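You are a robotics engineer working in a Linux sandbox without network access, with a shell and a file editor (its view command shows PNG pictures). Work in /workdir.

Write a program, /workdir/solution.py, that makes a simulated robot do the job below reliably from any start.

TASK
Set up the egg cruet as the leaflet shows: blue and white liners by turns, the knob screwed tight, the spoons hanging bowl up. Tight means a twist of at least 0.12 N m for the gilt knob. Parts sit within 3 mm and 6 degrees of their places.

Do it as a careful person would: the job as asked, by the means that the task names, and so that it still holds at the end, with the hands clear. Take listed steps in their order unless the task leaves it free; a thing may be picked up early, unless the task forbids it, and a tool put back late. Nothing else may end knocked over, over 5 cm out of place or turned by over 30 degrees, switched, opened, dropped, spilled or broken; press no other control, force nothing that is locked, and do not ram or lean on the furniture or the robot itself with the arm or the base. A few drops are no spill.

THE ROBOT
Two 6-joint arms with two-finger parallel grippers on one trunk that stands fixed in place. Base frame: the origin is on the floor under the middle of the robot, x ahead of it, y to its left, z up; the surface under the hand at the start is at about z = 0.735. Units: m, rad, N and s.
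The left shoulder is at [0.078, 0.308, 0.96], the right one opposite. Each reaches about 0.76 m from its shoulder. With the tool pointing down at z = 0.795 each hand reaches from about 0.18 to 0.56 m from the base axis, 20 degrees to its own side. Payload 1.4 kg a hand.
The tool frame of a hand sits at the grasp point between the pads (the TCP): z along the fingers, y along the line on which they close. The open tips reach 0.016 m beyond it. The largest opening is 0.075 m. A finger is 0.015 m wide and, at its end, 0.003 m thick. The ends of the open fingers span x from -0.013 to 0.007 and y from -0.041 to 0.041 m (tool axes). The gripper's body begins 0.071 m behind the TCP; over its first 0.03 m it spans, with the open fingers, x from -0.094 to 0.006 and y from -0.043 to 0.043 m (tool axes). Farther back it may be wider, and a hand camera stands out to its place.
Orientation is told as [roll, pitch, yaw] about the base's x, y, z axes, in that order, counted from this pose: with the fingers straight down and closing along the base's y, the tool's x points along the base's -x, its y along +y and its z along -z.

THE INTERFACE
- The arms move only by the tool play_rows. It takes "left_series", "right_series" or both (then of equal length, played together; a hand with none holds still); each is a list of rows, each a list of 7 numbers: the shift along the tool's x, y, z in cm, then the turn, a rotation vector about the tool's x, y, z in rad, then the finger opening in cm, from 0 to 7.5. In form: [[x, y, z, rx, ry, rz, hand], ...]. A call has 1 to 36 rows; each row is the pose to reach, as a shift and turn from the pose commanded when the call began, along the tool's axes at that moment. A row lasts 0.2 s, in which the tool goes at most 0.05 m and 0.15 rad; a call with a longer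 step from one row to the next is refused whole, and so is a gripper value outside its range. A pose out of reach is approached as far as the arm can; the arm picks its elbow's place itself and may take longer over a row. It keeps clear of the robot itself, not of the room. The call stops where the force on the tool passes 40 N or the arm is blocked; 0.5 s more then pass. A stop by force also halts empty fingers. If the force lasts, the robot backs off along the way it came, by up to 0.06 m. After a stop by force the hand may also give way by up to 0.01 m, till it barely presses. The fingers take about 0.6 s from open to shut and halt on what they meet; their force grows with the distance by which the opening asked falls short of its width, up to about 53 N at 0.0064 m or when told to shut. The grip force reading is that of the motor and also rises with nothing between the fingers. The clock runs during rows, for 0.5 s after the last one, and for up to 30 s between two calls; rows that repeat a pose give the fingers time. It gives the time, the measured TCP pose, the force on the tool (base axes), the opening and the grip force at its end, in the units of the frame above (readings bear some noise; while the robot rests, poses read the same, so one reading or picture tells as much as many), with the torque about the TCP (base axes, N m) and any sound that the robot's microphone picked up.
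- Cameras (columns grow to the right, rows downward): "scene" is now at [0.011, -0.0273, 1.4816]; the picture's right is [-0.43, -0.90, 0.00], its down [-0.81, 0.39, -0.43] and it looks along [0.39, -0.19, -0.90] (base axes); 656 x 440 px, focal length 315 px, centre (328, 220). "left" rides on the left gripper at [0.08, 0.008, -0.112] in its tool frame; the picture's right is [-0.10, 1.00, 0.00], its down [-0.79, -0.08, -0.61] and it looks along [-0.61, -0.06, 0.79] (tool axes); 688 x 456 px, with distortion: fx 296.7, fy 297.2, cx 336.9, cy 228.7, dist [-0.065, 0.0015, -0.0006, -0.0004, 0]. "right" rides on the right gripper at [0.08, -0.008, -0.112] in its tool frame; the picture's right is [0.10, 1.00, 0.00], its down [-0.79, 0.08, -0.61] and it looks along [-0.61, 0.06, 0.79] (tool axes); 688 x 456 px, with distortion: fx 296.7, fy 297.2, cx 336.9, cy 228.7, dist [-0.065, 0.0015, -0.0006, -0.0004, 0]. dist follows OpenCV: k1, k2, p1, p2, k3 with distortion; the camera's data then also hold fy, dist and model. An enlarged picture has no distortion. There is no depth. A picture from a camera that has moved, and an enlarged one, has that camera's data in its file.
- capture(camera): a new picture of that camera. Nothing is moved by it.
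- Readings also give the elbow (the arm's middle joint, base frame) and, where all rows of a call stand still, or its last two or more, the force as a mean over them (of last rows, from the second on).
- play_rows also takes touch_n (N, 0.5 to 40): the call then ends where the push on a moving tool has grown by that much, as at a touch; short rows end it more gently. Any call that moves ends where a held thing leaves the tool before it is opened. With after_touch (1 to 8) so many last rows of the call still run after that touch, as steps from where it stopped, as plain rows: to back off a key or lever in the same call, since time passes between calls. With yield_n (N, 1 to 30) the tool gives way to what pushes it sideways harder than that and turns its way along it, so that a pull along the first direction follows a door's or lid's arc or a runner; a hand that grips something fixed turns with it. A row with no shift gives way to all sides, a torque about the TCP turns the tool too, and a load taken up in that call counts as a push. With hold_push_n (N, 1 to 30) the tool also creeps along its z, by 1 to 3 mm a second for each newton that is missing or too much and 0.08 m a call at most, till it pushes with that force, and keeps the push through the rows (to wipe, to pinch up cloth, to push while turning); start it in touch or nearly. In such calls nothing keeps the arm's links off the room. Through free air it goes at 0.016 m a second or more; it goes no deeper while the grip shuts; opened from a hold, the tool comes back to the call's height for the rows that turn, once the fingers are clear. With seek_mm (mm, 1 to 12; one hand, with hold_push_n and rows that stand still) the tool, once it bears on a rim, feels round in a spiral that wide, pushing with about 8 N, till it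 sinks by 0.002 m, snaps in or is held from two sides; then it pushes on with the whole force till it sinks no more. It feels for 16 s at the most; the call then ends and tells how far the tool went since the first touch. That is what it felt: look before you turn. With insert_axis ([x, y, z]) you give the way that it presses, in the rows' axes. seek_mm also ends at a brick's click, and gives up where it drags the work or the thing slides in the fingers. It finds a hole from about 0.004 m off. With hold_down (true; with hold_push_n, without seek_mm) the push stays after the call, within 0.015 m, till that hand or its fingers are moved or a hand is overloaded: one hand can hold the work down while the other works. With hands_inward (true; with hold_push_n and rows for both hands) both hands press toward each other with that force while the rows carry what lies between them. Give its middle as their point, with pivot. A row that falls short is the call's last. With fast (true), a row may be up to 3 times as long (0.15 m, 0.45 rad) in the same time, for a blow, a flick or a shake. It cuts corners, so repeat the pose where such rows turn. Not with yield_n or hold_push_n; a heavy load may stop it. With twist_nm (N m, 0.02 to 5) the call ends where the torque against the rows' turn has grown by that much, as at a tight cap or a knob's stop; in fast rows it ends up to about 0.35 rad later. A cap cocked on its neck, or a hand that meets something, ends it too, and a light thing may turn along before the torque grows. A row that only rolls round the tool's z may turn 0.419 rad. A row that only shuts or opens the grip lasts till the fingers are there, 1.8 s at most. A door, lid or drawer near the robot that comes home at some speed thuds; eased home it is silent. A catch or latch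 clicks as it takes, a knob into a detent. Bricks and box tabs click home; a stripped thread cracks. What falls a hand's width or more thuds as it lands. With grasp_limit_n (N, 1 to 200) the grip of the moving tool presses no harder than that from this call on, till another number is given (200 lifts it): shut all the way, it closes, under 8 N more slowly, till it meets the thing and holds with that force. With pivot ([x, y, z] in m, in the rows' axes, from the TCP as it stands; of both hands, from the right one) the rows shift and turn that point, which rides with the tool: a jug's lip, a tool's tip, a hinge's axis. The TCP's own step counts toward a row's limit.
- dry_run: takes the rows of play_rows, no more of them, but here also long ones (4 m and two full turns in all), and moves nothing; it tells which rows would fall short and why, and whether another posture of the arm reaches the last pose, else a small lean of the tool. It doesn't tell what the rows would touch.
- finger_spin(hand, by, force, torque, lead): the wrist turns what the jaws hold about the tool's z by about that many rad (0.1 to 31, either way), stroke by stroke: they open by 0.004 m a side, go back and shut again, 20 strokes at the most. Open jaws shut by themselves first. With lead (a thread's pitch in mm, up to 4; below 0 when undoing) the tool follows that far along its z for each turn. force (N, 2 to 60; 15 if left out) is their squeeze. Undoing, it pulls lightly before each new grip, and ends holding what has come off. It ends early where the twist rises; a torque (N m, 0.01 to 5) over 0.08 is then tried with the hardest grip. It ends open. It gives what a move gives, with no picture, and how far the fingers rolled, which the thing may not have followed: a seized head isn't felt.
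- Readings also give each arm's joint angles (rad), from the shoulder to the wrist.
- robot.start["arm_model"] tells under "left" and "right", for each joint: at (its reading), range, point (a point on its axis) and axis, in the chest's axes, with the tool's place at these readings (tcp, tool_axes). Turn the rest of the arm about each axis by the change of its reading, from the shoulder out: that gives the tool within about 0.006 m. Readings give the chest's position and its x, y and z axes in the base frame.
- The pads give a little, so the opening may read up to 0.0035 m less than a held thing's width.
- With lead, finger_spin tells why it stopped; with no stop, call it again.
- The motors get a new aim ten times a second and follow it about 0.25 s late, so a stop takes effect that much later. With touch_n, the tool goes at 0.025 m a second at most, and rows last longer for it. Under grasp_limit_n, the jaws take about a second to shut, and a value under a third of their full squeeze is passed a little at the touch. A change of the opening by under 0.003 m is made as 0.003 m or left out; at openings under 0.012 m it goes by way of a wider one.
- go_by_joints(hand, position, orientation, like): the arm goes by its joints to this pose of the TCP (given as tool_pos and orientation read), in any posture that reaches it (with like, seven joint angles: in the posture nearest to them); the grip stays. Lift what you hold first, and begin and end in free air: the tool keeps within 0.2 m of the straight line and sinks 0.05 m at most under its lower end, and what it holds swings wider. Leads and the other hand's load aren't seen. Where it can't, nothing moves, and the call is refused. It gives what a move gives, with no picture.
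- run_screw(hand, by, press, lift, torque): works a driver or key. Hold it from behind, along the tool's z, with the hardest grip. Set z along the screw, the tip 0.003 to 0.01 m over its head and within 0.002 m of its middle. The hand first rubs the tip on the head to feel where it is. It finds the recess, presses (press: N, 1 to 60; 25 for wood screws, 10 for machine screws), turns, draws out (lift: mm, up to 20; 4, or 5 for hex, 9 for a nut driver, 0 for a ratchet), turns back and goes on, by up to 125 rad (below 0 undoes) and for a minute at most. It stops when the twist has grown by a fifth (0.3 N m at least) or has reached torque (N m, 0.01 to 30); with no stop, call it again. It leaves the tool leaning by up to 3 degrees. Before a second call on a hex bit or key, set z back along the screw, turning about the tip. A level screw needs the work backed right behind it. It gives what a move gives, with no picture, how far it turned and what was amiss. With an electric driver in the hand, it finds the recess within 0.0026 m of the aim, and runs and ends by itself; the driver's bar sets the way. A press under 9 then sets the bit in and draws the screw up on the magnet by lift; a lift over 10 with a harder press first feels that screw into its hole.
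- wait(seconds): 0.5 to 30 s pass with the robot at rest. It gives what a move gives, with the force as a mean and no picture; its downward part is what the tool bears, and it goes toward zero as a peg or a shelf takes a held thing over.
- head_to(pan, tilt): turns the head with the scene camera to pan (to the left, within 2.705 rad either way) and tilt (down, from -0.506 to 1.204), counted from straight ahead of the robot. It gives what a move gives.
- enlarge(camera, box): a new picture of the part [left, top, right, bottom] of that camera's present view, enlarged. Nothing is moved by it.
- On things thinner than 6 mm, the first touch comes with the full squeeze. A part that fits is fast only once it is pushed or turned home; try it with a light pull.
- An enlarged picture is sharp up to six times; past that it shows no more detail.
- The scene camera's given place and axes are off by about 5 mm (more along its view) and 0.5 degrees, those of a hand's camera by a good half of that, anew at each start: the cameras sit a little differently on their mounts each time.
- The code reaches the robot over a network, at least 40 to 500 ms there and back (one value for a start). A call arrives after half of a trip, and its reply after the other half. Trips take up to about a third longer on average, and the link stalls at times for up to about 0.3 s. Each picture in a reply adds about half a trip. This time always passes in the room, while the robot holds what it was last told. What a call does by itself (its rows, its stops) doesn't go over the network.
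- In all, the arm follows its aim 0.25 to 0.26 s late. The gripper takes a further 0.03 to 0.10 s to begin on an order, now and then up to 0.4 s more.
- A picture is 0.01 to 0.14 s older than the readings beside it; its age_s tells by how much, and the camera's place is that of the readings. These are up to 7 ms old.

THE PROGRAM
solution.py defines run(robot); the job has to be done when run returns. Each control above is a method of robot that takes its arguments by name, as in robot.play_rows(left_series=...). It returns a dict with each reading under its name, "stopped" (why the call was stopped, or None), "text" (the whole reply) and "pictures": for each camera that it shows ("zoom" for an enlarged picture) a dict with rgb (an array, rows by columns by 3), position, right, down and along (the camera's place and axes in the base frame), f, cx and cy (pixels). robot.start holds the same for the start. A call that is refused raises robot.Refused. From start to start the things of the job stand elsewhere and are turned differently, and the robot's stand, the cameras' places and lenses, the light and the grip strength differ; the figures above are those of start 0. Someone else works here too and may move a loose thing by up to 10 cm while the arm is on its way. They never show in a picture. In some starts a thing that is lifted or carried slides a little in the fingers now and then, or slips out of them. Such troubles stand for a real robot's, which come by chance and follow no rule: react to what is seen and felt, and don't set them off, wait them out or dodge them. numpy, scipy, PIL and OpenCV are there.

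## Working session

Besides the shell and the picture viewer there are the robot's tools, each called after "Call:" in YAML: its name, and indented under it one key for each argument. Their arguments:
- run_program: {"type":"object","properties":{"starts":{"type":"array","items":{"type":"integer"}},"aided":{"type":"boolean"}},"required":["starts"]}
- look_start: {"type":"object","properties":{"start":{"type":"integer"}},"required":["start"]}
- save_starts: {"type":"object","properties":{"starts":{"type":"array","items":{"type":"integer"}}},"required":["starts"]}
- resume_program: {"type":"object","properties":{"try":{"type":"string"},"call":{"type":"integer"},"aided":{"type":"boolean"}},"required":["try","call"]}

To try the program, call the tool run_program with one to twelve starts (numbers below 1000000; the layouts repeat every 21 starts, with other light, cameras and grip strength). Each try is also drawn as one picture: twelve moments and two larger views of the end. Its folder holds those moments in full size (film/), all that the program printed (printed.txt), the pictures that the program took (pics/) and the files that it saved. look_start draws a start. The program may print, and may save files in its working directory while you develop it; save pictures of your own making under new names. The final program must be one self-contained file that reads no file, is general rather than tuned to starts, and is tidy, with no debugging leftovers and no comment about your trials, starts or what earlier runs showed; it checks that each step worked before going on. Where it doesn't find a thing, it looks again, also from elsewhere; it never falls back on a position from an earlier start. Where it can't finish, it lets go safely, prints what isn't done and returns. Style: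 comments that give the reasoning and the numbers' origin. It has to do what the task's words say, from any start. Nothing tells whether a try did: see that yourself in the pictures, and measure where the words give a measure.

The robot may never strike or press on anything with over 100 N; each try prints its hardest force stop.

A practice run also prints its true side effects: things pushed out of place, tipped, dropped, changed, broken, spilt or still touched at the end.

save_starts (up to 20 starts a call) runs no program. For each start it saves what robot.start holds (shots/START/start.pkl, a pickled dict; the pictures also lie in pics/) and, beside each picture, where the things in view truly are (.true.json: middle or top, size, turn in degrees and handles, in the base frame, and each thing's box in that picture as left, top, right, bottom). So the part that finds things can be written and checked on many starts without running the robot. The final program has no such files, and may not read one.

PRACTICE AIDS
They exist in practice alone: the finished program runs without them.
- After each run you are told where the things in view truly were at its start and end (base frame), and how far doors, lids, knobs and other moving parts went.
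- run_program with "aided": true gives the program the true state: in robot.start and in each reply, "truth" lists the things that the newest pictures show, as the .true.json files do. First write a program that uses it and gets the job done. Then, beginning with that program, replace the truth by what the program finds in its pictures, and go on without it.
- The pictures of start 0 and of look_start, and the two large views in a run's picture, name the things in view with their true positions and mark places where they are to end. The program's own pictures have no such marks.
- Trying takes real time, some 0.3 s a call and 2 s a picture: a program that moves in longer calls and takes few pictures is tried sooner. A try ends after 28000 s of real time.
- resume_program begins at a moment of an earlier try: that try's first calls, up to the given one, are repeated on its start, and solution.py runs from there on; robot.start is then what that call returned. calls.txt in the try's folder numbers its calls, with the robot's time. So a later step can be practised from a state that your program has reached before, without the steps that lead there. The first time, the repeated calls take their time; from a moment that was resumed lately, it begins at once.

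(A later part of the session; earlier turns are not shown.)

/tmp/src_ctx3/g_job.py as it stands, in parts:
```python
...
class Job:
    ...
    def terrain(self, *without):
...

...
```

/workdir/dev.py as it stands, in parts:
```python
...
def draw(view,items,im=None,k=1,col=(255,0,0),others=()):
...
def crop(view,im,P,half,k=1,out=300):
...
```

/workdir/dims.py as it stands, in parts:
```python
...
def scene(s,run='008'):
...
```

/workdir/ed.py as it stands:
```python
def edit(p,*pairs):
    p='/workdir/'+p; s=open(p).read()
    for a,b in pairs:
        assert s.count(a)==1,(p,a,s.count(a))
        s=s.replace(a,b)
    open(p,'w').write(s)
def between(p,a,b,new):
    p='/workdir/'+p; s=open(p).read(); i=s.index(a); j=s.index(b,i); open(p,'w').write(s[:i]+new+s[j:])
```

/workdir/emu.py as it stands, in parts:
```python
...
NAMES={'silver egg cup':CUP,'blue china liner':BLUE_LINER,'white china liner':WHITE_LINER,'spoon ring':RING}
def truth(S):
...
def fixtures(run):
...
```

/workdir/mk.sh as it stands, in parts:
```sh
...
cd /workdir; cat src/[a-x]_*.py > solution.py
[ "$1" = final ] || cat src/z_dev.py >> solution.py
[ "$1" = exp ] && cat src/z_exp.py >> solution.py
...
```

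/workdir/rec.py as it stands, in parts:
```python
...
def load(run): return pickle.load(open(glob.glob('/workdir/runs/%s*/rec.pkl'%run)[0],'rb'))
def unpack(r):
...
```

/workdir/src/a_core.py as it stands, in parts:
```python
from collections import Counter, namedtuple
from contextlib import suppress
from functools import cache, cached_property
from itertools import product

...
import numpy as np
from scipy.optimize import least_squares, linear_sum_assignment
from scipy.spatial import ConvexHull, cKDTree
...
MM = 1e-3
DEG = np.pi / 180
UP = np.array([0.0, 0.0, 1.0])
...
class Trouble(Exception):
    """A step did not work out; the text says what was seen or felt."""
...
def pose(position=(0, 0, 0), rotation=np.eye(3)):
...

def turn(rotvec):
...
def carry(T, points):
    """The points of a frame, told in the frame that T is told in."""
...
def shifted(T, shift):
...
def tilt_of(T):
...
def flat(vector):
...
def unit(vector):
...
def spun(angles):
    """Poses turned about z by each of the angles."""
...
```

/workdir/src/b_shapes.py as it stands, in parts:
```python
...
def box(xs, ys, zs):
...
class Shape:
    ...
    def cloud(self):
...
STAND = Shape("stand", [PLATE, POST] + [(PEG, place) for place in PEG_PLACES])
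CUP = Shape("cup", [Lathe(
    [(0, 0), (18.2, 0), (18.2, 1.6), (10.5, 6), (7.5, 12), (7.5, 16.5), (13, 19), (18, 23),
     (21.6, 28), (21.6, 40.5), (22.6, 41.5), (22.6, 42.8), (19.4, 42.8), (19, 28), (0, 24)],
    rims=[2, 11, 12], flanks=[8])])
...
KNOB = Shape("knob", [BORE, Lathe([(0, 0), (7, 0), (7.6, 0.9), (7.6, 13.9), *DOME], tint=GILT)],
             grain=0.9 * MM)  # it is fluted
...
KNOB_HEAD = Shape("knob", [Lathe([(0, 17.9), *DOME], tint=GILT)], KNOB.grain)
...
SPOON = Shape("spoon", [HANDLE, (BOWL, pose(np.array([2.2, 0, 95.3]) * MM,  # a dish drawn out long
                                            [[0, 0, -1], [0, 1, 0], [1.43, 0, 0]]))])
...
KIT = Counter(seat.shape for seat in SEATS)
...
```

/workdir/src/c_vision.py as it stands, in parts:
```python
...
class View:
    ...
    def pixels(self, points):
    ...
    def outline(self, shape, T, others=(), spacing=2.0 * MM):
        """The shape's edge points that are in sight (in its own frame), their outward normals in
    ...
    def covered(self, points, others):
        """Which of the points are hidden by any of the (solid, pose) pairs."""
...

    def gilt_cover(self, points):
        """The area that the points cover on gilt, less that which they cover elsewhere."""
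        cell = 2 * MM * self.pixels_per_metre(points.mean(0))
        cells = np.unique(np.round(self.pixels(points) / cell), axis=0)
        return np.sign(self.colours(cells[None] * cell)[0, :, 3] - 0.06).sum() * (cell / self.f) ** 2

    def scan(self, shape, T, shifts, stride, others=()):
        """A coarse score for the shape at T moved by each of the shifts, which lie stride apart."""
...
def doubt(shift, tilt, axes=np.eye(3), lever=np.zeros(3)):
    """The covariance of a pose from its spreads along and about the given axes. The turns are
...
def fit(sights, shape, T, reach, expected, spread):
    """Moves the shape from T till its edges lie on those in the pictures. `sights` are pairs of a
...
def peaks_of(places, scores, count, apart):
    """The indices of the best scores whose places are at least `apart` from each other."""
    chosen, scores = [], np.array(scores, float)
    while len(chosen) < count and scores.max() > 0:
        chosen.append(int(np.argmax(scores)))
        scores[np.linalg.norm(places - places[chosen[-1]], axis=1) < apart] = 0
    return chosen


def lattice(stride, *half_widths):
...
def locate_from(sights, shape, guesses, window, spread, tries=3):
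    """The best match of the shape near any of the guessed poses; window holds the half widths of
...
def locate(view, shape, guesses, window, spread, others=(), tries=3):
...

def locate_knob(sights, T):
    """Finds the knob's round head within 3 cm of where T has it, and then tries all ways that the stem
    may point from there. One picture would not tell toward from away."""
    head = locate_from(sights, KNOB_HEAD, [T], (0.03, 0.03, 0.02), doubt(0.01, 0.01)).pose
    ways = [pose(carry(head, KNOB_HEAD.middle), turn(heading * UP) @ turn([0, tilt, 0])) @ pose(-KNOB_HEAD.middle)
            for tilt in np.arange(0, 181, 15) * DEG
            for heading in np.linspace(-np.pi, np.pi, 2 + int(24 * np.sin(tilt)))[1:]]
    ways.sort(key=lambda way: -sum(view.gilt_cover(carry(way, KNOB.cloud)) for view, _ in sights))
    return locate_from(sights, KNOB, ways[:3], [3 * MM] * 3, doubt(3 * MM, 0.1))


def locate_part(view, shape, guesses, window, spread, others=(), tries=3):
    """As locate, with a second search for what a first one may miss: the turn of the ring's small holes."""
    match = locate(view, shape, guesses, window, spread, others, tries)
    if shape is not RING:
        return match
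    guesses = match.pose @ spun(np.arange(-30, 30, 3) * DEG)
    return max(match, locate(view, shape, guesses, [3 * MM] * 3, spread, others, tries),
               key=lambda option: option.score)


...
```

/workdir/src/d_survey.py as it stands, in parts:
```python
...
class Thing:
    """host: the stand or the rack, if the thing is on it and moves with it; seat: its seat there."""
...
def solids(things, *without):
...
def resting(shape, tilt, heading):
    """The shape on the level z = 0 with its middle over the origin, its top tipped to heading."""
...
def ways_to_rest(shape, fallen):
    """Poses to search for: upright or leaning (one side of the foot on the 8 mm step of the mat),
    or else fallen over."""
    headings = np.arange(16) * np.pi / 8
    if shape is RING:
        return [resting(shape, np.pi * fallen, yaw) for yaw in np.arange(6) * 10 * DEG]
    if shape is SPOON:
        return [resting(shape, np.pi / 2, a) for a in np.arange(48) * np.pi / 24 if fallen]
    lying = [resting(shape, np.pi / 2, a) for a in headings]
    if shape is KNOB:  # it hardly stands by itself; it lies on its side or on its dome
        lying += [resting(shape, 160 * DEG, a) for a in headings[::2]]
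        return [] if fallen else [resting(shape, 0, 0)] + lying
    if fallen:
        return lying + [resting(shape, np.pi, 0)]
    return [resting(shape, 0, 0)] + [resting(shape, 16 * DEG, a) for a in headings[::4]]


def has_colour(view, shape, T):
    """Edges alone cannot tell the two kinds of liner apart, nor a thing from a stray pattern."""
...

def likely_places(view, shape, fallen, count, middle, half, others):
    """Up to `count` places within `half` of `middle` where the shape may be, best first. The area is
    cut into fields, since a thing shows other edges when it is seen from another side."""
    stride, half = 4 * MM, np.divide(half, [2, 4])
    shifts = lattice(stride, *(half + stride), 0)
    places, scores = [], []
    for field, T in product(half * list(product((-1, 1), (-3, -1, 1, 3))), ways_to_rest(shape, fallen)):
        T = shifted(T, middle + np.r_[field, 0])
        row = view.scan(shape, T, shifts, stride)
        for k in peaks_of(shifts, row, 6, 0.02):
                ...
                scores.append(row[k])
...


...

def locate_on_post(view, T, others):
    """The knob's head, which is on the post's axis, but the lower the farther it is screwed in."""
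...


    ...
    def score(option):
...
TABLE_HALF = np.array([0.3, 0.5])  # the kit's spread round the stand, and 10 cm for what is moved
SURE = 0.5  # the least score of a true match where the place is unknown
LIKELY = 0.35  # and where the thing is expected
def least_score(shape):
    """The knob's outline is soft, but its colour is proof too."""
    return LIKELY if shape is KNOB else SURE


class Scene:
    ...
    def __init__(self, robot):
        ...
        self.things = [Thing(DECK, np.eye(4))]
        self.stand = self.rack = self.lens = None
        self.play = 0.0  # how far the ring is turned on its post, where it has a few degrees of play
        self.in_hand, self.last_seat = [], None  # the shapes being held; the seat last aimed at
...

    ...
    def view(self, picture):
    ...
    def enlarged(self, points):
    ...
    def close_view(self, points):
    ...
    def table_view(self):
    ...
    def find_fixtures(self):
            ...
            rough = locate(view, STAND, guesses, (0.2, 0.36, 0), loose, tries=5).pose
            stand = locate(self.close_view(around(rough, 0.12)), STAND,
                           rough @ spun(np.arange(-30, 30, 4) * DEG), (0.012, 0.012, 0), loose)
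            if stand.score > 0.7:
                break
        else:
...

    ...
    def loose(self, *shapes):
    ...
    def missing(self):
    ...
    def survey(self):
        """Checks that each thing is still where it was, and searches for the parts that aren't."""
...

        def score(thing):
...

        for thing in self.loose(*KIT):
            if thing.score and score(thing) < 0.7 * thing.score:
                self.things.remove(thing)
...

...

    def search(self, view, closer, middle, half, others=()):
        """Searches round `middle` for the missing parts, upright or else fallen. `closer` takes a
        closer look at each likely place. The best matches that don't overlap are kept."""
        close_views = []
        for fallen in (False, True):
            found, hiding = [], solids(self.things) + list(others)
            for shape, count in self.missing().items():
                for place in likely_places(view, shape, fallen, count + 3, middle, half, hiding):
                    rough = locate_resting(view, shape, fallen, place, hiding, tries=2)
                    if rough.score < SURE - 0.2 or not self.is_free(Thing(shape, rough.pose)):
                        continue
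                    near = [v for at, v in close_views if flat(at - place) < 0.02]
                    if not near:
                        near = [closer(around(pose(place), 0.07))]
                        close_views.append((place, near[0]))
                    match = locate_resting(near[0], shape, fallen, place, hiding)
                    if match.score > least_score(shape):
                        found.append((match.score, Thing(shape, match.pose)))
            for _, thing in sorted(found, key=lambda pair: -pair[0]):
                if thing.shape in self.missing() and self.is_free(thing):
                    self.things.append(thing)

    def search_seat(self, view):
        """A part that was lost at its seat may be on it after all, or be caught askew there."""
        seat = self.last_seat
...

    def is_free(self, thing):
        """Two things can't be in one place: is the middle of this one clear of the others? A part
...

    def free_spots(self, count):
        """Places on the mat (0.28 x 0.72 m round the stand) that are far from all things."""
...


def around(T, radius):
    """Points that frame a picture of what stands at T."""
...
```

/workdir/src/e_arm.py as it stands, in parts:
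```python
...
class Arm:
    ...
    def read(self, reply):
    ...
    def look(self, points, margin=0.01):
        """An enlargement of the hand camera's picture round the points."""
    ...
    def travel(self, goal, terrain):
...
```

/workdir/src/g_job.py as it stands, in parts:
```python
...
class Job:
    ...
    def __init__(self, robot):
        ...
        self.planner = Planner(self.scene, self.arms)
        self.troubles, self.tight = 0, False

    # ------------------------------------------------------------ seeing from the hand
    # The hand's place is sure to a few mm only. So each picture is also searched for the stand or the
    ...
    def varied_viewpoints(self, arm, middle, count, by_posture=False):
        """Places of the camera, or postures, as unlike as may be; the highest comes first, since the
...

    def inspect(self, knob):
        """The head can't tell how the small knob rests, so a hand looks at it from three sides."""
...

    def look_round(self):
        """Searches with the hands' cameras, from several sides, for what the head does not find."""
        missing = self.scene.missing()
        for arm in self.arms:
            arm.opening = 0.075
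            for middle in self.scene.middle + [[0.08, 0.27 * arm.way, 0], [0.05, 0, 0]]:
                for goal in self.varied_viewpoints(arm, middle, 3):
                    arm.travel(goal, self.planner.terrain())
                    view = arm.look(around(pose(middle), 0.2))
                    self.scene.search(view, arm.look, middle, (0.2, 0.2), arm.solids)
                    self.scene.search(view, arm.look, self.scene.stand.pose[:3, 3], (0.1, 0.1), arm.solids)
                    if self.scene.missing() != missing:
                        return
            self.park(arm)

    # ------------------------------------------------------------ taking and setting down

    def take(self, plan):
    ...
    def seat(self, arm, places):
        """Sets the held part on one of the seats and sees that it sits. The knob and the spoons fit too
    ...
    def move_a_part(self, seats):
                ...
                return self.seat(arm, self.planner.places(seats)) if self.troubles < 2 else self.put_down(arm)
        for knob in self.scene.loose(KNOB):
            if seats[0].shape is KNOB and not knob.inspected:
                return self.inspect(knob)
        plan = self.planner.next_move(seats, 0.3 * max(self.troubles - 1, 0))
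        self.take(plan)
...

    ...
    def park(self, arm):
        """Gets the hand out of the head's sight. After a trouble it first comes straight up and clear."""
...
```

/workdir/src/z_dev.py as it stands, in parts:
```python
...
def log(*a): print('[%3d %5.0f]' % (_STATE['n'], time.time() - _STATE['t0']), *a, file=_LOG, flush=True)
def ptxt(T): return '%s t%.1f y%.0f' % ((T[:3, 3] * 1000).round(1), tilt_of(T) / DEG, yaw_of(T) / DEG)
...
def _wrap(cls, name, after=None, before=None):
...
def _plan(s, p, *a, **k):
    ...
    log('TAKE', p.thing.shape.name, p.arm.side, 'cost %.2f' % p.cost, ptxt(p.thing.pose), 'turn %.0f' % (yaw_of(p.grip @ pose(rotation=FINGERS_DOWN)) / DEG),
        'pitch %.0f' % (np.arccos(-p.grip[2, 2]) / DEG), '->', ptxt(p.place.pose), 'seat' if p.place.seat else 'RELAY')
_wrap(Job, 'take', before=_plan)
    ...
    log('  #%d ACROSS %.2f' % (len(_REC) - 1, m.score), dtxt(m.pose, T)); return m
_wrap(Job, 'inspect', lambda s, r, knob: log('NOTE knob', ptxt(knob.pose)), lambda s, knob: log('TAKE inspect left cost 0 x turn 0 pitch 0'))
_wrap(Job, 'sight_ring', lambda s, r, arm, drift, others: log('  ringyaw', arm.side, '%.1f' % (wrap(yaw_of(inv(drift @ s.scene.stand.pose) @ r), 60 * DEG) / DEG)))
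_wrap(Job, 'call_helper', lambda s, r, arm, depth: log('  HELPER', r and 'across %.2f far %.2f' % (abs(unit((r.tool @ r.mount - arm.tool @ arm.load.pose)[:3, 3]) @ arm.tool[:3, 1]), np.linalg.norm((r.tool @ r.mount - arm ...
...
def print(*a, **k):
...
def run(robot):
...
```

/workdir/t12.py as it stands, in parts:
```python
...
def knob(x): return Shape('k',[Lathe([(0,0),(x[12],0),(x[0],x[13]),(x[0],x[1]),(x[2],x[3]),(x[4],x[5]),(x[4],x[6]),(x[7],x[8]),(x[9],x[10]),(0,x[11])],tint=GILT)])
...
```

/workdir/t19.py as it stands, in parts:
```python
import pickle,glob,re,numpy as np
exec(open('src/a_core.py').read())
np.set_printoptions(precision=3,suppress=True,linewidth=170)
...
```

```bash
cd /workdir; python - <<'E'
from ed import *
edit('src/a_core.py',("from scipy.optimize import","from scipy.linalg import eigvalsh\nfrom scipy.optimize import"))
edit('src/c_vision.py',('''    def gilt_cover(self, points):''','''    def clarity(self, shape, T, others):
        """How well the picture's edges run along the shape's outline (1 at best), in the direction where
        they do so least. Speckle has edges in all directions, and a table's edge in one only."""
        points, normals, _ = self.outline(shape, T, others)
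        dx, dy = (cv2.Sobel(self.layers[..., :3], -1, *order, scale=0.25) for order in ((1, 0), (0, 1)))
        column, row = np.round(self.pixels(carry(T, points))).astype(int).T
        xx, xy, yy, brightness = (cv2.GaussianBlur(image.mean(2), (0, 0), 1.5)[row, column]
                                  for image in (dx * dx, dx * dy, dy * dy, self.layers[..., :3]))
        x, y = normals.T
        agreement = ((xx - yy) * (x * x - y * y) + 4 * xy * x * y) / (xx + yy + (0.03 * (brightness + 20)) ** 2)
        return eigvalsh((normals.T * agreement) @ normals, normals.T @ normals + 2 * np.eye(2))[0]

    def gilt_cover(self, points):'''))
edit('src/d_survey.py',('''            stand = locate(self.close_view(around(rough, 0.12)), STAND,
                           rough @ spun(np.arange(-30, 30, 4) * DEG), (0.012, 0.012, 0), loose)
            if stand.score > 0.7:
''','''            ray = unit(rough[:3, 3] - view.camera[:3, 3])  # the small picture tells distance to 2 cm only
            guesses = [pose(rough[:3, 3] + far * MM * ray, turn(yaw * DEG * UP))
                       for far, yaw in product(range(-24, 25, 6), range(-30, 30, 3))]
            stand = locate(self.close_view(around(rough, 0.12)), STAND, guesses, (0.006, 0.006, 0), loose, tries=6)
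            if stand.score > 0.6:
'''))
E
cat > t35.py <<'E'
from t32 import *
def work(run):
    sc=fixtures(run); sc.survey(); view=sc.table_view(); out=[]
    tr=[(sh,c+np.r_[OFF[run],0]) for sh,c in truth(run.split('start')[1])]
    sc.things=[t for t in sc.things if t.shape not in NAMES.values() or any(t.shape is sh and flat(t.middle-c)<0.01 and c[0]<0.6 for sh,c in tr)]
    shape=CUP; middle=sc.middle+[0.05,0,-3*MM]; stride, half = 4 * MM, np.divide(TABLE_HALF, [2, 4]); others=solids(sc.things)
    shifts = lattice(stride, *(half + stride), 0); places, scores = [], []
    for field, T in product(half * list(product((-1, 1), (-3, -1, 1, 3))), ways_to_rest(shape, False)):
        T = shifted(T, middle + np.r_[field, 0]); row = view.scan(shape, T, shifts, stride)
        for k in peaks_of(shifts, row, 12, 0.02):
            if has_colour(view, shape, shifted(T, shifts[k])) and sc.is_free(Thing(shape,shifted(T,shifts[k]))): places.append(carry(T, shape.middle) + shifts[k]); scores.append(row[k])
    places, scores = np.array(places), np.array(scores); cov=view.covered(places, others)
    for pen in (0.5,0.8,1):
        s=scores*np.where(cov,pen,1); ks=peaks_of(places,s,40,0.02)
        out.append([next(((i,round(float(s[k]),2)) for i,k in enumerate(ks) if flat(places[k]-c)<0.01),None) for sh,c in tr if sh is CUP and c[0]>=0.6]+[round(float(s[ks[i]]),2) for i in (3,10)])
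    return run,out
from multiprocessing import Pool
cv2.setNumThreads(1)
for o in Pool(2).imap(work,['008_start1','025_start1','025_start2','008_start2','025_start0','008_start11']): print(o)
E
export OMP_NUM_THREADS=1 OPENBLAS_NUM_THREADS=1; time python t35.py
```

```text
('008_start1', [[None, (0, 0.37), 0.33, 0.31], [(3, 0.34), (0, 0.37), 0.34, 0.31], [(0, 0.42), (1, 0.37), 0.34, 0.31]])
('025_start1', [[None, (0, 0.37), 0.32, 0.3], [(1, 0.34), (0, 0.37), 0.32, 0.3], [(0, 0.43), (1, 0.37), 0.32, 0.3]])
('025_start2', [[(2, 0.35), 0.34, 0.29], [(2, 0.35), 0.34, 0.29], [(2, 0.35), 0.34, 0.29]])
('008_start2', [[(3, 0.32), 0.32, 0.3], [(3, 0.32), 0.32, 0.3], [(3, 0.32), 0.32, 0.31]])
('025_start0', [[0.32, 0.3], [0.32, 0.3], [0.32, 0.3]])
('008_start11', [[0.35, 0.32], [0.35, 0.32], [0.35, 0.32]])
real	1m6.563s
user	2m9.274s
sys	0m1.447s
```

```bash
cd /workdir; grep -n -i "knob" runs/025_start5/log.txt | grep -v "knob z" | head -40 | cut -c1-190; cat rec.py
```

```text
4:[ 33    61] SURVEY missing {} new knob[ 563.7 -461.   744.5] t91.8 y112
430:[368   515]   #161 knob 0.45 [-7.8 -0.5  3.2] [0. 0. 0.]
431:[368   515]   #162 knob 0.45 [-7.8 -0.5  3.2] [0. 0. 0.]
432:[368   515]   #163 knob 0.45 [-7.8 -0.5  3.2] [0. 0. 0.]
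433:[368   516]   #164 knob 0.48 [-2.9 -0.1  7.2] [14.5  4.6  6.1]
434:[368   516]   #165 knob 0.48 [-2.9 -0.1  7.2] [14.5  4.6  6.1]
435:[368   516]   #166 knob 0.48 [-2.9 -0.1  7.2] [14.5  4.6  6.1]
436:[368   516] NOTE knob [ 556.5 -461.5  746.8] t90.2 y81
440:[373   524] TAKE knob right cost 2.86 [ 556.5 -461.5  746.8] t90.2 y81 turn 120 pitch 90 -> [ 345.5 -304.   746.2] t90.0 y-90 RELAY
442:[375   528]   #168 knob 0.83 [ 0.8 -2.3  0.8] [-1.2 -0.5 -1.4]
450:[381   536]   #169 knob 0.76 [-2.1 -0.7  1.3] [-0.2 19.9  0.2]
458:[391   553] SURVEY missing {} new knob[ 346.8 -300.7  745.4] t89.0 y-83
463:[397   561]   #173 knob 0.42 [-3.8  2.4  0.4] [-0. -0.  0.]
464:[397   561]   #174 knob 0.42 [-3.8  2.4  0.4] [-0. -0.  0.]
465:[397   561]   #175 knob 0.42 [-3.8  2.4  0.4] [-0. -0.  0.]
466:[397   562]   #176 knob 0.33 [-0.9 -4.7 -3.8] [-11.9   7.7  -2.1]
467:[397   562]   #177 knob 0.33 [-0.9 -4.7 -3.8] [-11.9   7.7  -2.1]
468:[397   562]   #178 knob 0.33 [-0.9 -4.7 -3.8] [-11.9   7.7  -2.1]
469:[397   562] NOTE Trying again: the knob is not where it was.
474:[405   574] SURVEY missing {} new knob[ 346.9 -300.8  745.2] t89.0 y-84
479:[411   581]   #182 knob 0.40 [-3.1  2.9  1.1] [-0. -0.  0.]
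480:[411   581]   #183 knob 0.40 [-3.1  2.9  1.1] [-0. -0.  0.]
481:[411   581]   #184 knob 0.40 [-3.1  2.9  1.1] [-0. -0.  0.]
482:[411   582]   #185 knob 0.40 [ 1.2 -1.4  1.9] [ 0.3 -1.7 -2.7]
483:[411   582]   #186 knob 0.40 [ 1.2 -1.4  1.9] [ 0.3 -1.7 -2.7]
484:[411   582]   #187 knob 0.40 [ 1.2 -1.4  1.9] [ 0.3 -1.7 -2.7]
485:[411   582] NOTE knob [ 348.9 -303.   734.8] t60.5 y-94
489:[416   589] TAKE knob right cost 0.28 [ 348.9 -303.   734.8] t60.5 y-94 turn 0 pitch 30 -> [ 425.5 -146.   846.1] t0.0 y0 seat
491:[418   592]   #189 knob 0.57 [-2.9  2.3  5.9] [-0.1  1.1  1.8]
506:[429   613]   #194 knob 0.74 [-1.  -1.  -0.2] [-4.2 11.1  1. ]
509:[429   613] NOTE Trying again: the knob has turned in the fingers.
526:[445   646]   #201 knob 0.74 [ 0.8 -0.   0.4] [ 0.6 -2.4  0. ]
536:[451   656]   #207 knob 0.79 [ 0.7 -0.1  0.1] [-0.7  0.9  0.3]
548:[458   664]   #210 knob 0.64 [-0.2  0.1  0.2] [-0.2 -0.3 -0. ]
549:[458   665]   #211 knob 0.68 [-3.2 -0.1  0.8] [12.2  2.7 -0.4]
550:[458   665] ENTER knob ok [-0.2  0.1  0.2] [-0.3 -0.2 15. ] firm 0.85 play -0.1
558:[466   679]   #214 knob 0.61 [-0.1 -0.1  0.9] [ 0.1 -0.1 -0. ]
567:[472   701]   #216 knob 0.52 [-0.  -0.2  0.2] [ 0.2 -0.1 -0. ]
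576:[478   720]   #218 knob 0.48 [-0.1  0.  -1.9] [-0.1 -0.1  0. ]
585:[484   736]   #220 knob 0.50 [-0.1 -0.1  1.1] [ 0.1 -0.1 -0. ]
import sys
from dev import *
def piece(key):
    if key is None: return None
    name,i=key
    return (hand_shape(0) if name=='hand' else globals()[name]).pieces[i][0]
def load(run): return pickle.load(open(glob.glob('/workdir/runs/%s*/rec.pkl'%run)[0],'rb'))
def unpack(r):
    pic=dict(r['lens'],rgb=cv2.imdecode(r['jpg'],1))
    view=View(pic,r['camera']); view.picture=pic
    shape=Shape(r['name'],[(piece(k),T) for k,T in r['pieces'] if k is not None])
    others=[(piece(k),T) for k,T in r['others'] if k is not None]
    return view,shape,others
def show(r,guess=True,im=None,raw=False):
    view,shape,others=unpack(r)
    if im is None: im=view.picture['rgb'].copy()
    if raw: return im
    if guess: im=draw(view,[(shape,r['guesses'][len(r['guesses'])//2])],im,col=(0,160,255),others=others)
    return draw(view,[(shape,r['pose'])],im,others=others)
if __name__=='__main__':
    R=load(sys.argv[1]); ims=[]
    guess='-g' in sys.argv
    ids=[a for a in sys.argv[2:] if a[0]!='-']
    for k in ids:
        im=None
        for j in k.rstrip('r').split('+'): r=R[int(j)]; im=show(r,guess,im,k.endswith('r'))
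        cv2.putText(im,'#%s %s %.2f'%(k,r['name'],r['score']),(5,22),0,0.7,(255,255,0),2)
        ims.append(cv2.resize(im,(688,456)))
    n=1 if len(ims)==1 else 2 if len(ims)<=4 else 3
    while len(ims)%n: ims.append(np.zeros_like(ims[0]))
    im=np.vstack([np.hstack(ims[i:i+n]) for i in range(0,len(ims),n)])
    if n==3: im=cv2.resize(im,None,fx=0.75,fy=0.75,interpolation=cv2.INTER_AREA)
    cv2.imwrite('pics/r.png',im[...,::-1])
```

```bash
cd /workdir; python rec.py 025_start5 173+176 174+177 175+178 182+185 183+186 184+187
```

```text
(no output)
```

View /workdir/pics/r.png

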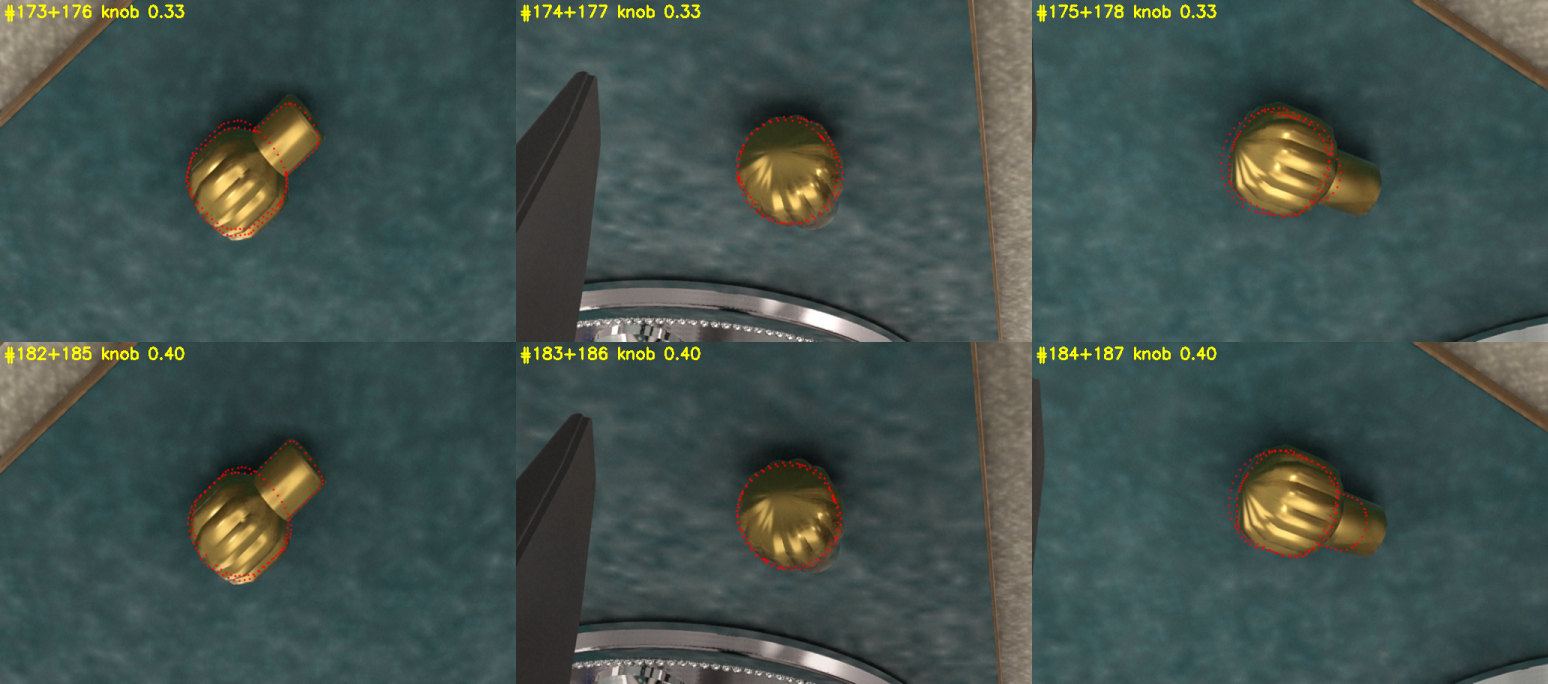

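```bash
cd /workdir; python - <<'E'
from ed import *
edit('src/a_core.py',("from contextlib import suppress\n","from contextlib import suppress\nfrom copy import copy\n"))
between('src/c_vision.py','def locate_knob(sights, T):','def locate_part(','''def tied(sights, shape, T, window):
    """Pictures from several places of a hand disagree by some mm. Searches each for the shape, which
    stays turned as at T. Gives the sights with their cameras shifted till they agree, and that pose."""
    places = [locate(view, shape, [T], window, doubt(3 * MM, 0.002), others).pose[:3, 3] for view, others in sights]
    middle, sights = np.mean(places, 0), [(copy(view), others) for view, others in sights]
    for (view, _), place in zip(sights, places):
        view.camera = shifted(view.camera, middle - place)
    return sights, pose(middle, T[:3, :3])


def locate_all_round(sights, shape, guesses):
    """How a loose part rests, from pictures all round it. One would not tell toward from away."""
    window = (0.012, 0.012, 0.008)
    if shape is KNOB:  # its round head is found first; then all ways are tried that the stem may point
        head = locate_from(sights, KNOB_HEAD, guesses[:1], (0.03, 0.03, 0.02), doubt(0.01, 0.01)).pose
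        window = [5 * MM] * 3
        sights, head = tied(sights, KNOB_HEAD, head, window)
        guesses = [pose(carry(head, KNOB_HEAD.middle), turn(heading * UP) @ turn([0, tilt, 0])) @ pose(-KNOB_HEAD.middle)
                   for tilt in np.arange(0, 181, 15) * DEG
                   for heading in np.linspace(-np.pi, np.pi, 2 + int(24 * np.sin(tilt)))[1:]]
        merits = [sum(view.gilt_cover(carry(T, KNOB.cloud)) for view, _ in sights) for T in guesses]
    else:
        shifts = lattice(2 * MM, *window)
        merits = [sum(view.scan(shape, T, shifts, 2 * MM, others).max() for view, others in sights) for T in guesses]
    matches = []
    for k in np.argsort(merits)[-3:]:
        T = guesses[k]
        for reach in (4 * MM, 2 * MM):
            agreeing, T = tied(sights, shape, T, window)
            matches.append(fit(agreeing, shape, T, reach, T, doubt(3 * MM, 0.1)))
            T = matches[-1].pose
    return max(matches, key=lambda match: match.score)


''')
E
cat > t22.py <<'E'
from rec import *
import os
def cases(run):
    R=load(run); out=[]
    for i,r in enumerate(R[:-5]):
        if r['name']=='knob' and tuple(r.get('window',()))==(0.03,0.03,0.02) and (i==0 or R[i-1]['n']!=r['n']): out.append((run,i))
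    return out
def work(case):
    run,i=case; R=load(run); n=sum(r['n']==R[i]['n'] for r in R)//2; t0=time.time()
    sights=[(unpack(r)[0],unpack(r)[2]) for r in R[i:i+n]]
    m=locate_all_round(sights,KNOB,[R[i]['guesses'][0]])
    nxt=[r for r in R[i+2*n:i+2*n+3] if r['name']=='knob']
    ag,T=tied(sights,KNOB,m.pose,[5*MM]*3)
    im=np.hstack([crop(v,draw(v,[(KNOB,T)],others=o),carry(T,KNOB.middle),0.03,out=130) for v,o in ag])
    return '%s old %s %.2f | new %s %.2f %.0fs'%(run,ptxt(R[i+n]['pose']),R[i+n]['score'],ptxt(m.pose),m.score,time.time()-t0),im
if __name__=='__main__':
    from multiprocessing import Pool
    cv2.setNumThreads(1)
    C=sum([cases(d.split('/')[-1]) for d in sorted(glob.glob('runs/02[3-9]*')) if os.path.exists(d+'/rec.pkl')],[])
    out=Pool(2).map(work,C); print('\n'.join(o[0] for o in out)); ims=[o[1] for o in out]
    while len(ims)%3: ims.append(ims[0]*0)
    cv2.imwrite('pics/r.png',np.vstack([np.hstack(ims[i:i+3]) for i in range(0,len(ims),3)])[...,::-1])
E
export OMP_NUM_THREADS=1 OPENBLAS_NUM_THREADS=1; time python t22.py
```

```text
025_start0 old [ 453.3 -498.2  756.4] tilt 89.2 yaw -12.4 0.54 | new [ 452.  -497.8  759.8] tilt 91.6 yaw 169.3 0.76 2s
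025_start0 old [ 273.8 -368.8  755.1] tilt 89.5 yaw -11.6 0.54 | new [ 271.6 -367.8  763.2] tilt 91.5 yaw 85.0 0.81 2s
025_start5 old [ 556.5 -461.5  746.8] tilt 90.2 yaw 81.1 0.48 | new [ 553.9 -464.3  747.8] tilt 89.4 yaw -108.4 0.77 2s
025_start5 old [ 353.  -308.3  728.6] tilt 46.1 yaw -116.5 0.33 | new [ 342.1 -302.1  745.7] tilt 74.3 yaw -89.9 0.79 2s
025_start5 old [ 348.9 -303.   734.8] tilt 60.5 yaw -94.0 0.40 | new [ 343.2 -303.4  744.4] tilt 73.1 yaw -90.1 0.74 2s
real	0m7.734s
user	0m11.679s
sys	0m0.802s
```

View /workdir/pics/r.png

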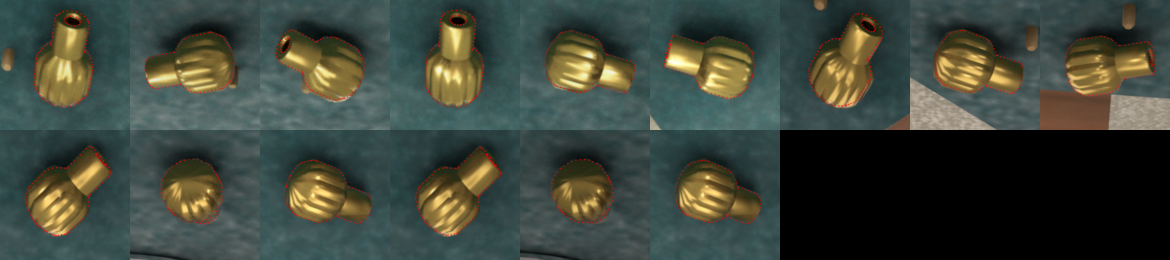

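```bash
cd /workdir; python - <<'E'
from ed import *
f='src/d_survey.py'
edit(f,('''    lying = [resting(shape, np.pi / 2, a) for a in headings]
''','''    lying = [resting(shape, 84 * DEG, a) for a in headings]  # all are wider at the top than at the foot
'''))
between(f,'def likely_places(','def locate_on_post(','''def likely_places(view, shape, fallen, count, middle, half, is_free):
    """Up to `count` places within `half` of `middle` where the shape may be, best first. The area is
    cut into fields, since a thing shows other edges when it is seen from another side."""
    stride, half = 4 * MM, np.divide(half, [2, 4])
    shifts = lattice(stride, *(half + stride), 0)
    places, scores = [], []
    for field, T in product(half * list(product((-1, 1), (-3, -1, 1, 3))), ways_to_rest(shape, fallen)):
        T = shifted(T, middle + np.r_[field, 0])
        row = view.scan(shape, T, shifts, stride)
        for k in peaks_of(shifts, row, 10, 0.02):
            place = carry(T, shape.middle) + shifts[k]
            if is_free(place) and has_colour(view, shape, shifted(T, shifts[k])):
                places.append(np.r_[place[:2], middle[2]])
                scores.append(row[k])
    return [places[k] for k in peaks_of(np.array(places), scores, count, 0.02)]


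def locate_resting(view, shape, fallen, place, others, tries=4):
    ways = [shifted(T, place) for T in ways_to_rest(shape, fallen)]
    lean = 0.05 if shape is KNOB else 0.15  # an outline without rims tells too little of it
    spread = doubt([0.01, 0.01, 0.004], [lean, lean, 0.15])  # 4 mm: on the mat or beside it
    return locate_part(view, shape, ways, (0.008, 0.008, 0), spread, others, tries)


def is_real(view, shape, T, others):
    """A stray pattern may match an outline. A part also has its colour, is largely in sight, and, unless
    gilt gives it away, has a clarity over 0.4, where patterns on cloth and wood stay under 0.25."""
    return (has_colour(view, shape, T) and view.covered(carry(T, shape.cloud[::20]), others).mean() < 0.6
            and (shape in (KNOB, SPOON) or view.clarity(shape, T, others) > 0.33))


''')
between(f,'    def search(self, view, closer','    def search_seat(','''    def search(self, view, closer, middle, half, others=()):
        """Searches round `middle` for the missing parts: for plain ones first, then among many more
        places for faint or half hidden ones, then for fallen ones. `closer` takes a closer look at each
        likely place. The best matches that don't overlap are kept."""
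        close_views = []
        for fallen, spare, margin in ((False, 3, 0.2), (False, 14, 0.0), (True, 8, 0.0)):
            found, hiding, is_free = [], solids(self.things) + list(others), self.free_test()
            for shape, count in self.missing().items():
                for place in likely_places(view, shape, fallen, count + spare, middle, half, is_free):
                    rough = locate_resting(view, shape, fallen, place, hiding, tries=2)
                    if rough.score < SURE - 0.2 or not is_free(carry(rough.pose, shape.middle)):
                        continue
                    near = [v for at, v in close_views if flat(at - place) < 0.02]
                    if not near:
                        near = [closer(around(pose(place), 0.07))]
                        close_views.append((place, near[0]))
                    match = locate_resting(near[0], shape, fallen, place, hiding)
                    if match.score > least_score(shape) + margin and is_real(near[0], shape, match.pose, hiding):
                        found.append((match.score, Thing(shape, match.pose)))
            for _, thing in sorted(found, key=lambda pair: -pair[0]):
                if thing.shape in self.missing() and self.free_test()(thing.middle):
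                    self.things.append(thing)

''')
between(f,'    def is_free(self, thing):','    def free_spots(','''    def free_test(self):
        """Two things can't be in one place. Gives a test of whether a part may have its middle at a
        point; it may lie on the stand's plate, though."""
        clouds = [carry(thing.pose, thing.shape.cloud[::9]) for thing in self.things + self.mirages]
        plate = self.things.index(self.stand)
        clouds[plate] = clouds[plate][clouds[plate][:, 2] > self.stand.pose[2, 3] + 3 * MM]
        tree = cKDTree(np.vstack(clouds))
        return lambda point: tree.query(point, distance_upper_bound=0.016)[0] > 0.016

''')
edit(f,('''        self.stand = self.rack = self.lens = None
''','''        self.mirages = []  # what the head took for parts, but a hand did not find
        self.stand = self.rack = self.lens = None
'''),('''    return LIKELY if shape is KNOB else SURE
''','''    return LIKELY if shape is KNOB else SURE
'''),("SURE = 0.5  #","SURE = 0.45  #"),("rough.score < SURE - 0.2 or","rough.score < 0.3 or"))
edit('src/c_vision.py',("    while len(chosen) < count and scores.max() > 0:","    while len(chosen) < count and scores.max(initial=0) > 0:"))
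f='src/g_job.py'
between(f,'    def inspect(self, knob):','    def look_round(','''    def inspect(self, thing):
        """The head can't tell how the small knob rests, nor always a fallen part from a stray pattern. So
        a hand looks at it from three sides."""
        arm, shape, sights = self.arms[int(thing.middle[1] < 0)], thing.shape, []
        arm.opening = 0.075
        for goal in self.varied_viewpoints(arm, thing.middle, 3):
            arm.travel(goal, self.planner.terrain())
            view = arm.look(carry(thing.pose, shape.cloud[::20]), 0.03)
            sights.append((view, self.hiding(arm, np.eye(4), thing)))
        ways = [shifted(T, thing.middle - carry(T, shape.middle))
                for fallen in (False, True) for T in ways_to_rest(shape, fallen)]
        match = locate_all_round(sights, shape, [thing.pose] + ways) if sights else None
        if not match or match.score < SURE:
            self.scene.things.remove(thing)
            self.scene.mirages.append(thing)
            raise Trouble(f"the {shape.name} is not where it seemed to be")
        thing.pose, thing.score, thing.inspected = match.pose, 0.0, True

''')
edit(f,('''        for knob in self.scene.loose(KNOB):
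            if seats[0].shape is KNOB and not knob.inspected:
                return self.inspect(knob)
''','''        for thing in self.scene.loose(*(seat.shape for seat in seats)):
            if not thing.inspected and (thing.shape is KNOB or tilt_of(thing.pose) > 30 * DEG):
                return self.inspect(thing)
'''))
E
grep -n "SURE" src/*.py | cut -c1-150; rm /tmp/fx_*; sed -i 's/^    sc.survey(); tr=truth(run.split(.start.)\[1\]); txt=..$/    sc.survey(); off=pickle.load(open("\/tmp\/off.pkl","rb")).get(run,[0,0]); tr=[(sh,c+np.r_[off,0]) for sh,c in truth(run.split("start")[1])]; txt=""/' emu.py; export OMP_NUM_THREADS=1 OPENBLAS_NUM_THREADS=1; time python emu.py 008 025
```

```text
src/d_survey.py:144:SURE = 0.45  # the least score of a true match where the place is unknown
src/d_survey.py:150:    return LIKELY if shape is KNOB else SURE
src/d_survey.py:207:        self.things += [self.stand] + [Thing(LEAFLET, leaflet.pose)] * (leaflet.score > SURE)
src/d_survey.py:211:        if rack.score < SURE:
src/d_survey.py:286:        if match.score < SURE:
src/g_job.py:211:        if not match or match.score < SURE:
008_start0 25s 28 pics knob [array([ 481., -504.,  752.])]
008_start1 28s 38 pics knob [array([ 562., -314.,  750.])]
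008_start11 36s 45 pics knob [array([ 506., -424.,  753.])]
008_start12 21s 29 pics knob [array([ 492., -465.,  762.])]
008_start14 24s 28 pics knob [array([ 623., -423.,  748.])]
008_start16 24s 28 pics knob [array([ 691., -474.,  753.])]
008_start17 22s 27 pics knob [array([ 448., -300.,  760.])]
008_start19 25s 31 pics knob [array([ 548., -337.,  768.])]
008_start2 27s 40 pics knob [array([ 640., -430.,  748.])]
008_start3 25s 30 pics knob [array([ 547., -356.,  755.])]
008_start5 25s 29 pics knob [array([ 575., -483.,  743.])]
008_start7 32s 32 pics knob [array([ 668., -437.,  748.])]
025_start0 23s 26 pics knob [array([ 481., -504.,  753.])]
025_start1 37s 36 pics knob [array([ 560., -314.,  744.])]
025_start2 30s 34 pics knob [array([ 639., -429.,  750.])]
025_start5 32s 29 pics knob [array([ 574., -483.,  743.])]
real	3m52.416s
user	7m8.252s
sys	0m3.838s
```

```bash
cd /workdir; python - <<'E'
from ed import *
import re
s=open('src/c_vision.py').read()
a=s.index('def locate_all_round('); b=s.index('def locate_part(')
body=s[a:b]; open('src/c_vision.py','w').write(s[:a]+s[b:])
body=body.replace('''    matches = []
    for k in np.argsort(merits)[-3:]:
        T = guesses[k]
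        for reach in (4 * MM, 2 * MM):
            agreeing, T = tied(sights, shape, T, window)
            matches.append(fit(agreeing, shape, T, reach, T, doubt(3 * MM, 0.1)))
            T = matches[-1].pose
    return max(matches, key=lambda match: match.score)
''','''    matches = []
    for k in np.argsort(merits)[-3:]:
        T = guesses[k]
        for reach in (4 * MM, 2 * MM):
            agreeing, T = tied(sights, shape, T, window)
            match = fit(agreeing, shape, T, reach, T, doubt(3 * MM, 0.1))
            T = match.pose
        if np.mean([is_real(view, shape, T, others) for view, others in agreeing]) >= 0.5:
            matches.append(match)
    return max(matches, key=lambda match: match.score, default=None)
''').replace('''from pictures all round it. One would not tell toward from away."""''','''from pictures all round it, or None. One would not tell toward from away."""''')
f='src/d_survey.py'
edit(f,('def locate_on_post(',body+'def locate_on_post('),("SURE = 0.45  #","SURE = 0.5  #"),
('''    """The knob's outline is soft, but its colour is proof too."""
    return LIKELY if shape is KNOB else SURE''','''    """For a part that has passed is_real. The knob's outline is soft, but its colour is good proof."""
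    return LIKELY if shape is KNOB else 0.45'''),
("            if thing.score and score(thing) < 0.7 * thing.score:","            if thing.score > LIKELY and score(thing) < 0.7 * thing.score:"))
f='src/g_job.py'
edit(f,("match.score < SURE:\n            self.scene.things.remove(thing)\n            self.scene.mirages","match.score < least_score(shape):\n            self.scene.things.remove(thing)\n            self.scene.mirages"),
("        self.troubles, self.tight = 0, False\n","        self.troubles, self.tight = 0, False\n        self.sought = Counter()  # the parts that the hands have looked for in vain\n"))
between(f,'    def look_round(self):','    # ------------------------------------------------------------ taking','''    def look_round(self):
        """Searches with the hands' cameras, from several sides, for what the head does not find."""
        self.sought = Counter()
        for arm in self.arms:
            arm.opening = 0.075
            for middle in self.scene.middle + [[0.08, 0.27 * arm.way, 0], [0.05, 0, 0]]:
                for goal in self.varied_viewpoints(arm, middle, 3):
                    arm.travel(goal, self.planner.terrain())
                    view = arm.look(around(pose(middle), 0.2))
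                    self.scene.search(view, arm.look, middle, (0.2, 0.2), arm.solids)
                    self.scene.search(view, arm.look, self.scene.stand.pose[:3, 3], (0.1, 0.1), arm.solids)
                    if not self.scene.missing():
                        return
            self.park(arm)
        self.sought, self.scene.mirages = self.scene.missing(), []

''')
edit(f,('''        for thing in self.scene.loose(*(seat.shape for seat in seats)):
''','''        if self.scene.missing() - self.sought:  # a part that isn't seen may get knocked over
            return self.look_round()
        for thing in self.scene.loose(*(seat.shape for seat in seats)):
'''))
edit('src/z_dev.py',("np.arccos(-p.grip[2, 2])","np.arccos(np.clip(-p.grip[2, 2], -1, 1))"),("log('NOTE knob', ptxt(knob.pose))","log('NOTE inspected', knob.shape.name, ptxt(knob.pose))"),
("_wrap(Job, 'sight_ring'","_wrap(Job, 'look_round', lambda s, r: log('NOTE looked round, missing', {k.name: v for k, v in s.scene.missing().items()}, 'loose', '; '.join(t.shape.name + ptxt(t.pose) for t in s.scene.loose(*KIT) if t not in _STATE['known'])), lambda s: log('TAKE look left cost 0 x turn 0 pitch 0'))\ndef _tiles(s, r):\n    for x, y in product((-0.14, 0.02, 0.2), (-0.36, -0.12, 0.12, 0.36)): s.enlarged(s.middle + np.array(box((x - 0.07, x + 0.07), (y - 0.1, y + 0.1), (0,))))\n    log('LAST')\n_wrap(Scene, 'find_fixtures', _tiles)\n_wrap(Job, 'sight_ring'"))
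E
cat fake.py; cat brief.py
```

```text
"""Kinematic stand-in for the robot: exercises planning and travel without pictures."""
import sys,os,types
os.chdir('/tmp')
src=open('/workdir/solution.py').read()
M=types.ModuleType('sol'); exec(compile(src,'/workdir/solution.py','exec'),M.__dict__)
os.chdir('/workdir')
import numpy as np,pickle,json,glob
from scipy.spatial.transform import Rotation
from vis import *
pose,turn,UP,DEG=M.pose,M.turn,M.UP,M.DEG
def layout(s,scene):
    tr=json.load(open(glob.glob(f'shots/{s}/pics/*scene.true.json')[0]))['things']
    for f in glob.glob(f'shots/{s}/pics/*.true.json'):
        for t in json.load(open(f))['things']:
            if not any(np.allclose(t['centre'],u['centre']) for u in tr): tr.append(t)
    try: tr=pickle.load(open(f'runs/008_start{s}/log.pkl','rb'))[0]['truth']
    except: pass
    sp=min([t['centre'] for t in tr if t['name']=='egg spoon'],key=lambda c:c[1]); S=pose([sp[0]-0.129,sp[1]-0.11,0.759])
    scene.stand=M.Thing(M.STAND,S); scene.rack=M.Thing(M.RACK,pose([sp[0],sp[1]+0.125,0.743])); scene.middle=S[:3,3]+M.MAT*UP
    scene.things+=[scene.stand,scene.rack]+[M.Thing(M.SPOON,scene.rack.pose@p,scene.rack) for p in M.SLOT_PLACES]
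    for t in tr:
        sh={'silver':M.CUP,'blue':M.BLUE_LINER,'white':M.WHITE_LINER,'spoon':M.RING}.get(t['name'].split()[0])
        if sh: scene.things.append(M.Thing(sh,pose([*t['centre'][:2],t['foot_top_z'][0]+(0.005 if t['tilt'] else 0)],turn((t['yaw']+30)*DEG*UP))))
    scene.things.append(M.Thing(M.KNOB,M.shifted(M.resting(M.KNOB,np.pi/2,s*50*DEG),scene.middle+[0.2,-0.12,0])))
    for sh,n in scene.missing().items():
        for _ in range(n): scene.things.append(M.Thing(sh,pose(scene.free_spots(1)[0])))
class Fake:
    class Refused(Exception): pass
    def __init__(s,k):
        s.start=pickle.load(open(f'shots/{k}/start.pkl','rb')); s.state={a:b for a,b in s.start.items() if a!='pictures'}; s.state.update(stopped=None,text='')
        s.T={h:pose(s.start[h+'_tool_pos'],rpy2R(s.start[h+'_orientation'])) for h in ('left','right')}; s.width=0.045; s.rows=0; s.strokes=0
    def play_rows(s,**k):
        for h in ('left','right'):
            if h+'_series' in k:
                rows=np.array(k[h+'_series']); assert len(rows)<=36 and rows[:,6].max()<=7.5 and rows[:,6].min()>=0
                full=np.vstack([np.zeros(7),rows]); s.rows+=len(rows)
                assert np.linalg.norm(np.diff(full[:,:3],axis=0),axis=1).max()<=5,'step'
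                r=Rotation.from_rotvec(full[:,3:6]); assert (r[:-1].inv()*r[1:]).magnitude().max()<=0.15,'turn'
                s.T[h]=s.T[h]@pose(rows[-1,:3]/100,turn(rows[-1,3:6]))
                s.state[h+'_tool_pos']=s.T[h][:3,3].copy(); s.state[h+'_orientation']=Rotation.from_matrix(s.T[h][:3,:3]@R0).as_euler('xyz')
                s.state[h+'_grip_width']=rows[-1,6]/100 if rows[-1,6]>0 else s.width
        s.strokes=s.strokes+('twist_nm' in k)
        return dict(s.state,stopped='twist' if 'twist_nm' in k and s.strokes>3 else None)
    def wait(s,**k): return dict(s.state,left_torque=[0,0,.3],right_torque=[0,0,.3])
    def __getattr__(s,n): return lambda **k: dict(s.state)
class FV:
    def __init__(s,c): s.camera=c
    def scan(s,shape,T,shifts,*a): return -np.linalg.norm(shifts,axis=1)
def go(k):
    r=Fake(k); M._STATE['firm']=0.9
    M.locate=lambda view,shape,guesses,window,spread,others=(),tries=3: M.Match(guesses[len(guesses)//2],0.9,spread*0.01)
    M.fit=lambda sights,shape,T,reach,expected,spread: M.Match(T,0.9,spread*0.01)
    M.fit_across=lambda a,b,shape,T,spread: M.Match(T,0.9,spread*0.01); M.locate_resting=lambda *a,**k: M.Match(np.eye(4),0,None)
    M.locate_knob=lambda sights,T: M.Match(T,0.9,None); M.locate_seated_ring=lambda view,T,sp,ot: M.Match(T,0.9,None); M.has_colour=lambda *a: True
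    M.locate_on_post=lambda view,T,ot: M.Match(M.shifted(T,-0.001*UP*(r.strokes>0)),0.9,None)
    M.Arm.look=lambda s,*a,**k: FV(s.tool@s.mount)
    M.Scene.find_fixtures=lambda s:layout(k,s); M.Scene.survey=lambda s:None
    take,put=M.Job.take,M.Job.put_down
    def tk(s,plan,*a,**k):
        r.width=M.HANDLING[plan.thing.shape].widths[0]
        if plan.thing.shape is M.SPOON and abs(plan.grip[0,1])>0.7: r.width=0.0044
        return take(s,plan,*a,**k)
    def pd(s,arm,places=()):
        sh=arm.load.shape; put(s,arm,places); s.scene.things.append(M.Thing(sh,places[0].pose))
    M.Job.take,M.Job.put_down=tk,pd; M.run(r); M.Job.take,M.Job.put_down=take,put
    return r
if __name__=='__main__':
    for k in sys.argv[1:]: print(k,go(int(k)).rows)
import sys,glob,re
# one line per part from the run logs
for d in sorted(glob.glob('/workdir/runs/%s*'%sys.argv[1])):
    print('==',d.split('/')[-1]); cur=''
    for l in open(d+'/log.txt'):
        m=re.match(r'\[ *(\d+) +(\d+)\] +(.*)',l)
        if not m:
            if 'Error' in l or 'Trouble:' in l: print(cur); cur=''; print('  ',l.strip()[:200])
            continue
        n,t,x=m.groups()
        if x.startswith('TAKE'):
            if cur: print(cur)
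            w=re.match(r'TAKE (.*) (left|right) cost (\S+) .* turn (\S+) pitch (\S+)',x); cur='%s %s %s c%s p%s%s%s'%(n,w[1],w[2][0],w[3],w[5],' t'+w[4] if w[1]=='spoon' else '',' RELAY' if 'RELAY' in x else '')
        elif x.startswith('#') and cur and '-s' in sys.argv: cur+=' '+re.match(r'#\d+ \D*(\S+)',x)[1][1:]
        elif x.startswith('LEFT'): cur+=' L'+x.split()[1]
        elif x.startswith('ENTER'): cur+=' '+re.sub(' +',' ',re.search('(ok|OFF).*',x)[0])
        elif x.startswith('TEXT'): cur+=' !'+('t' if 'as much as was asked' in x and 'ound' not in x else x[5:150])
        elif x.startswith('SURVEY') and not re.match(r'SURVEY missing \{\} new *$',x): print(cur); cur=''; print('  ',n,x[:200])
        elif x.startswith('NOTE'): cur+=' |'+x[5:160]
        elif x.startswith('END'): print(cur); print('  END',n,'calls',t,'s')
```

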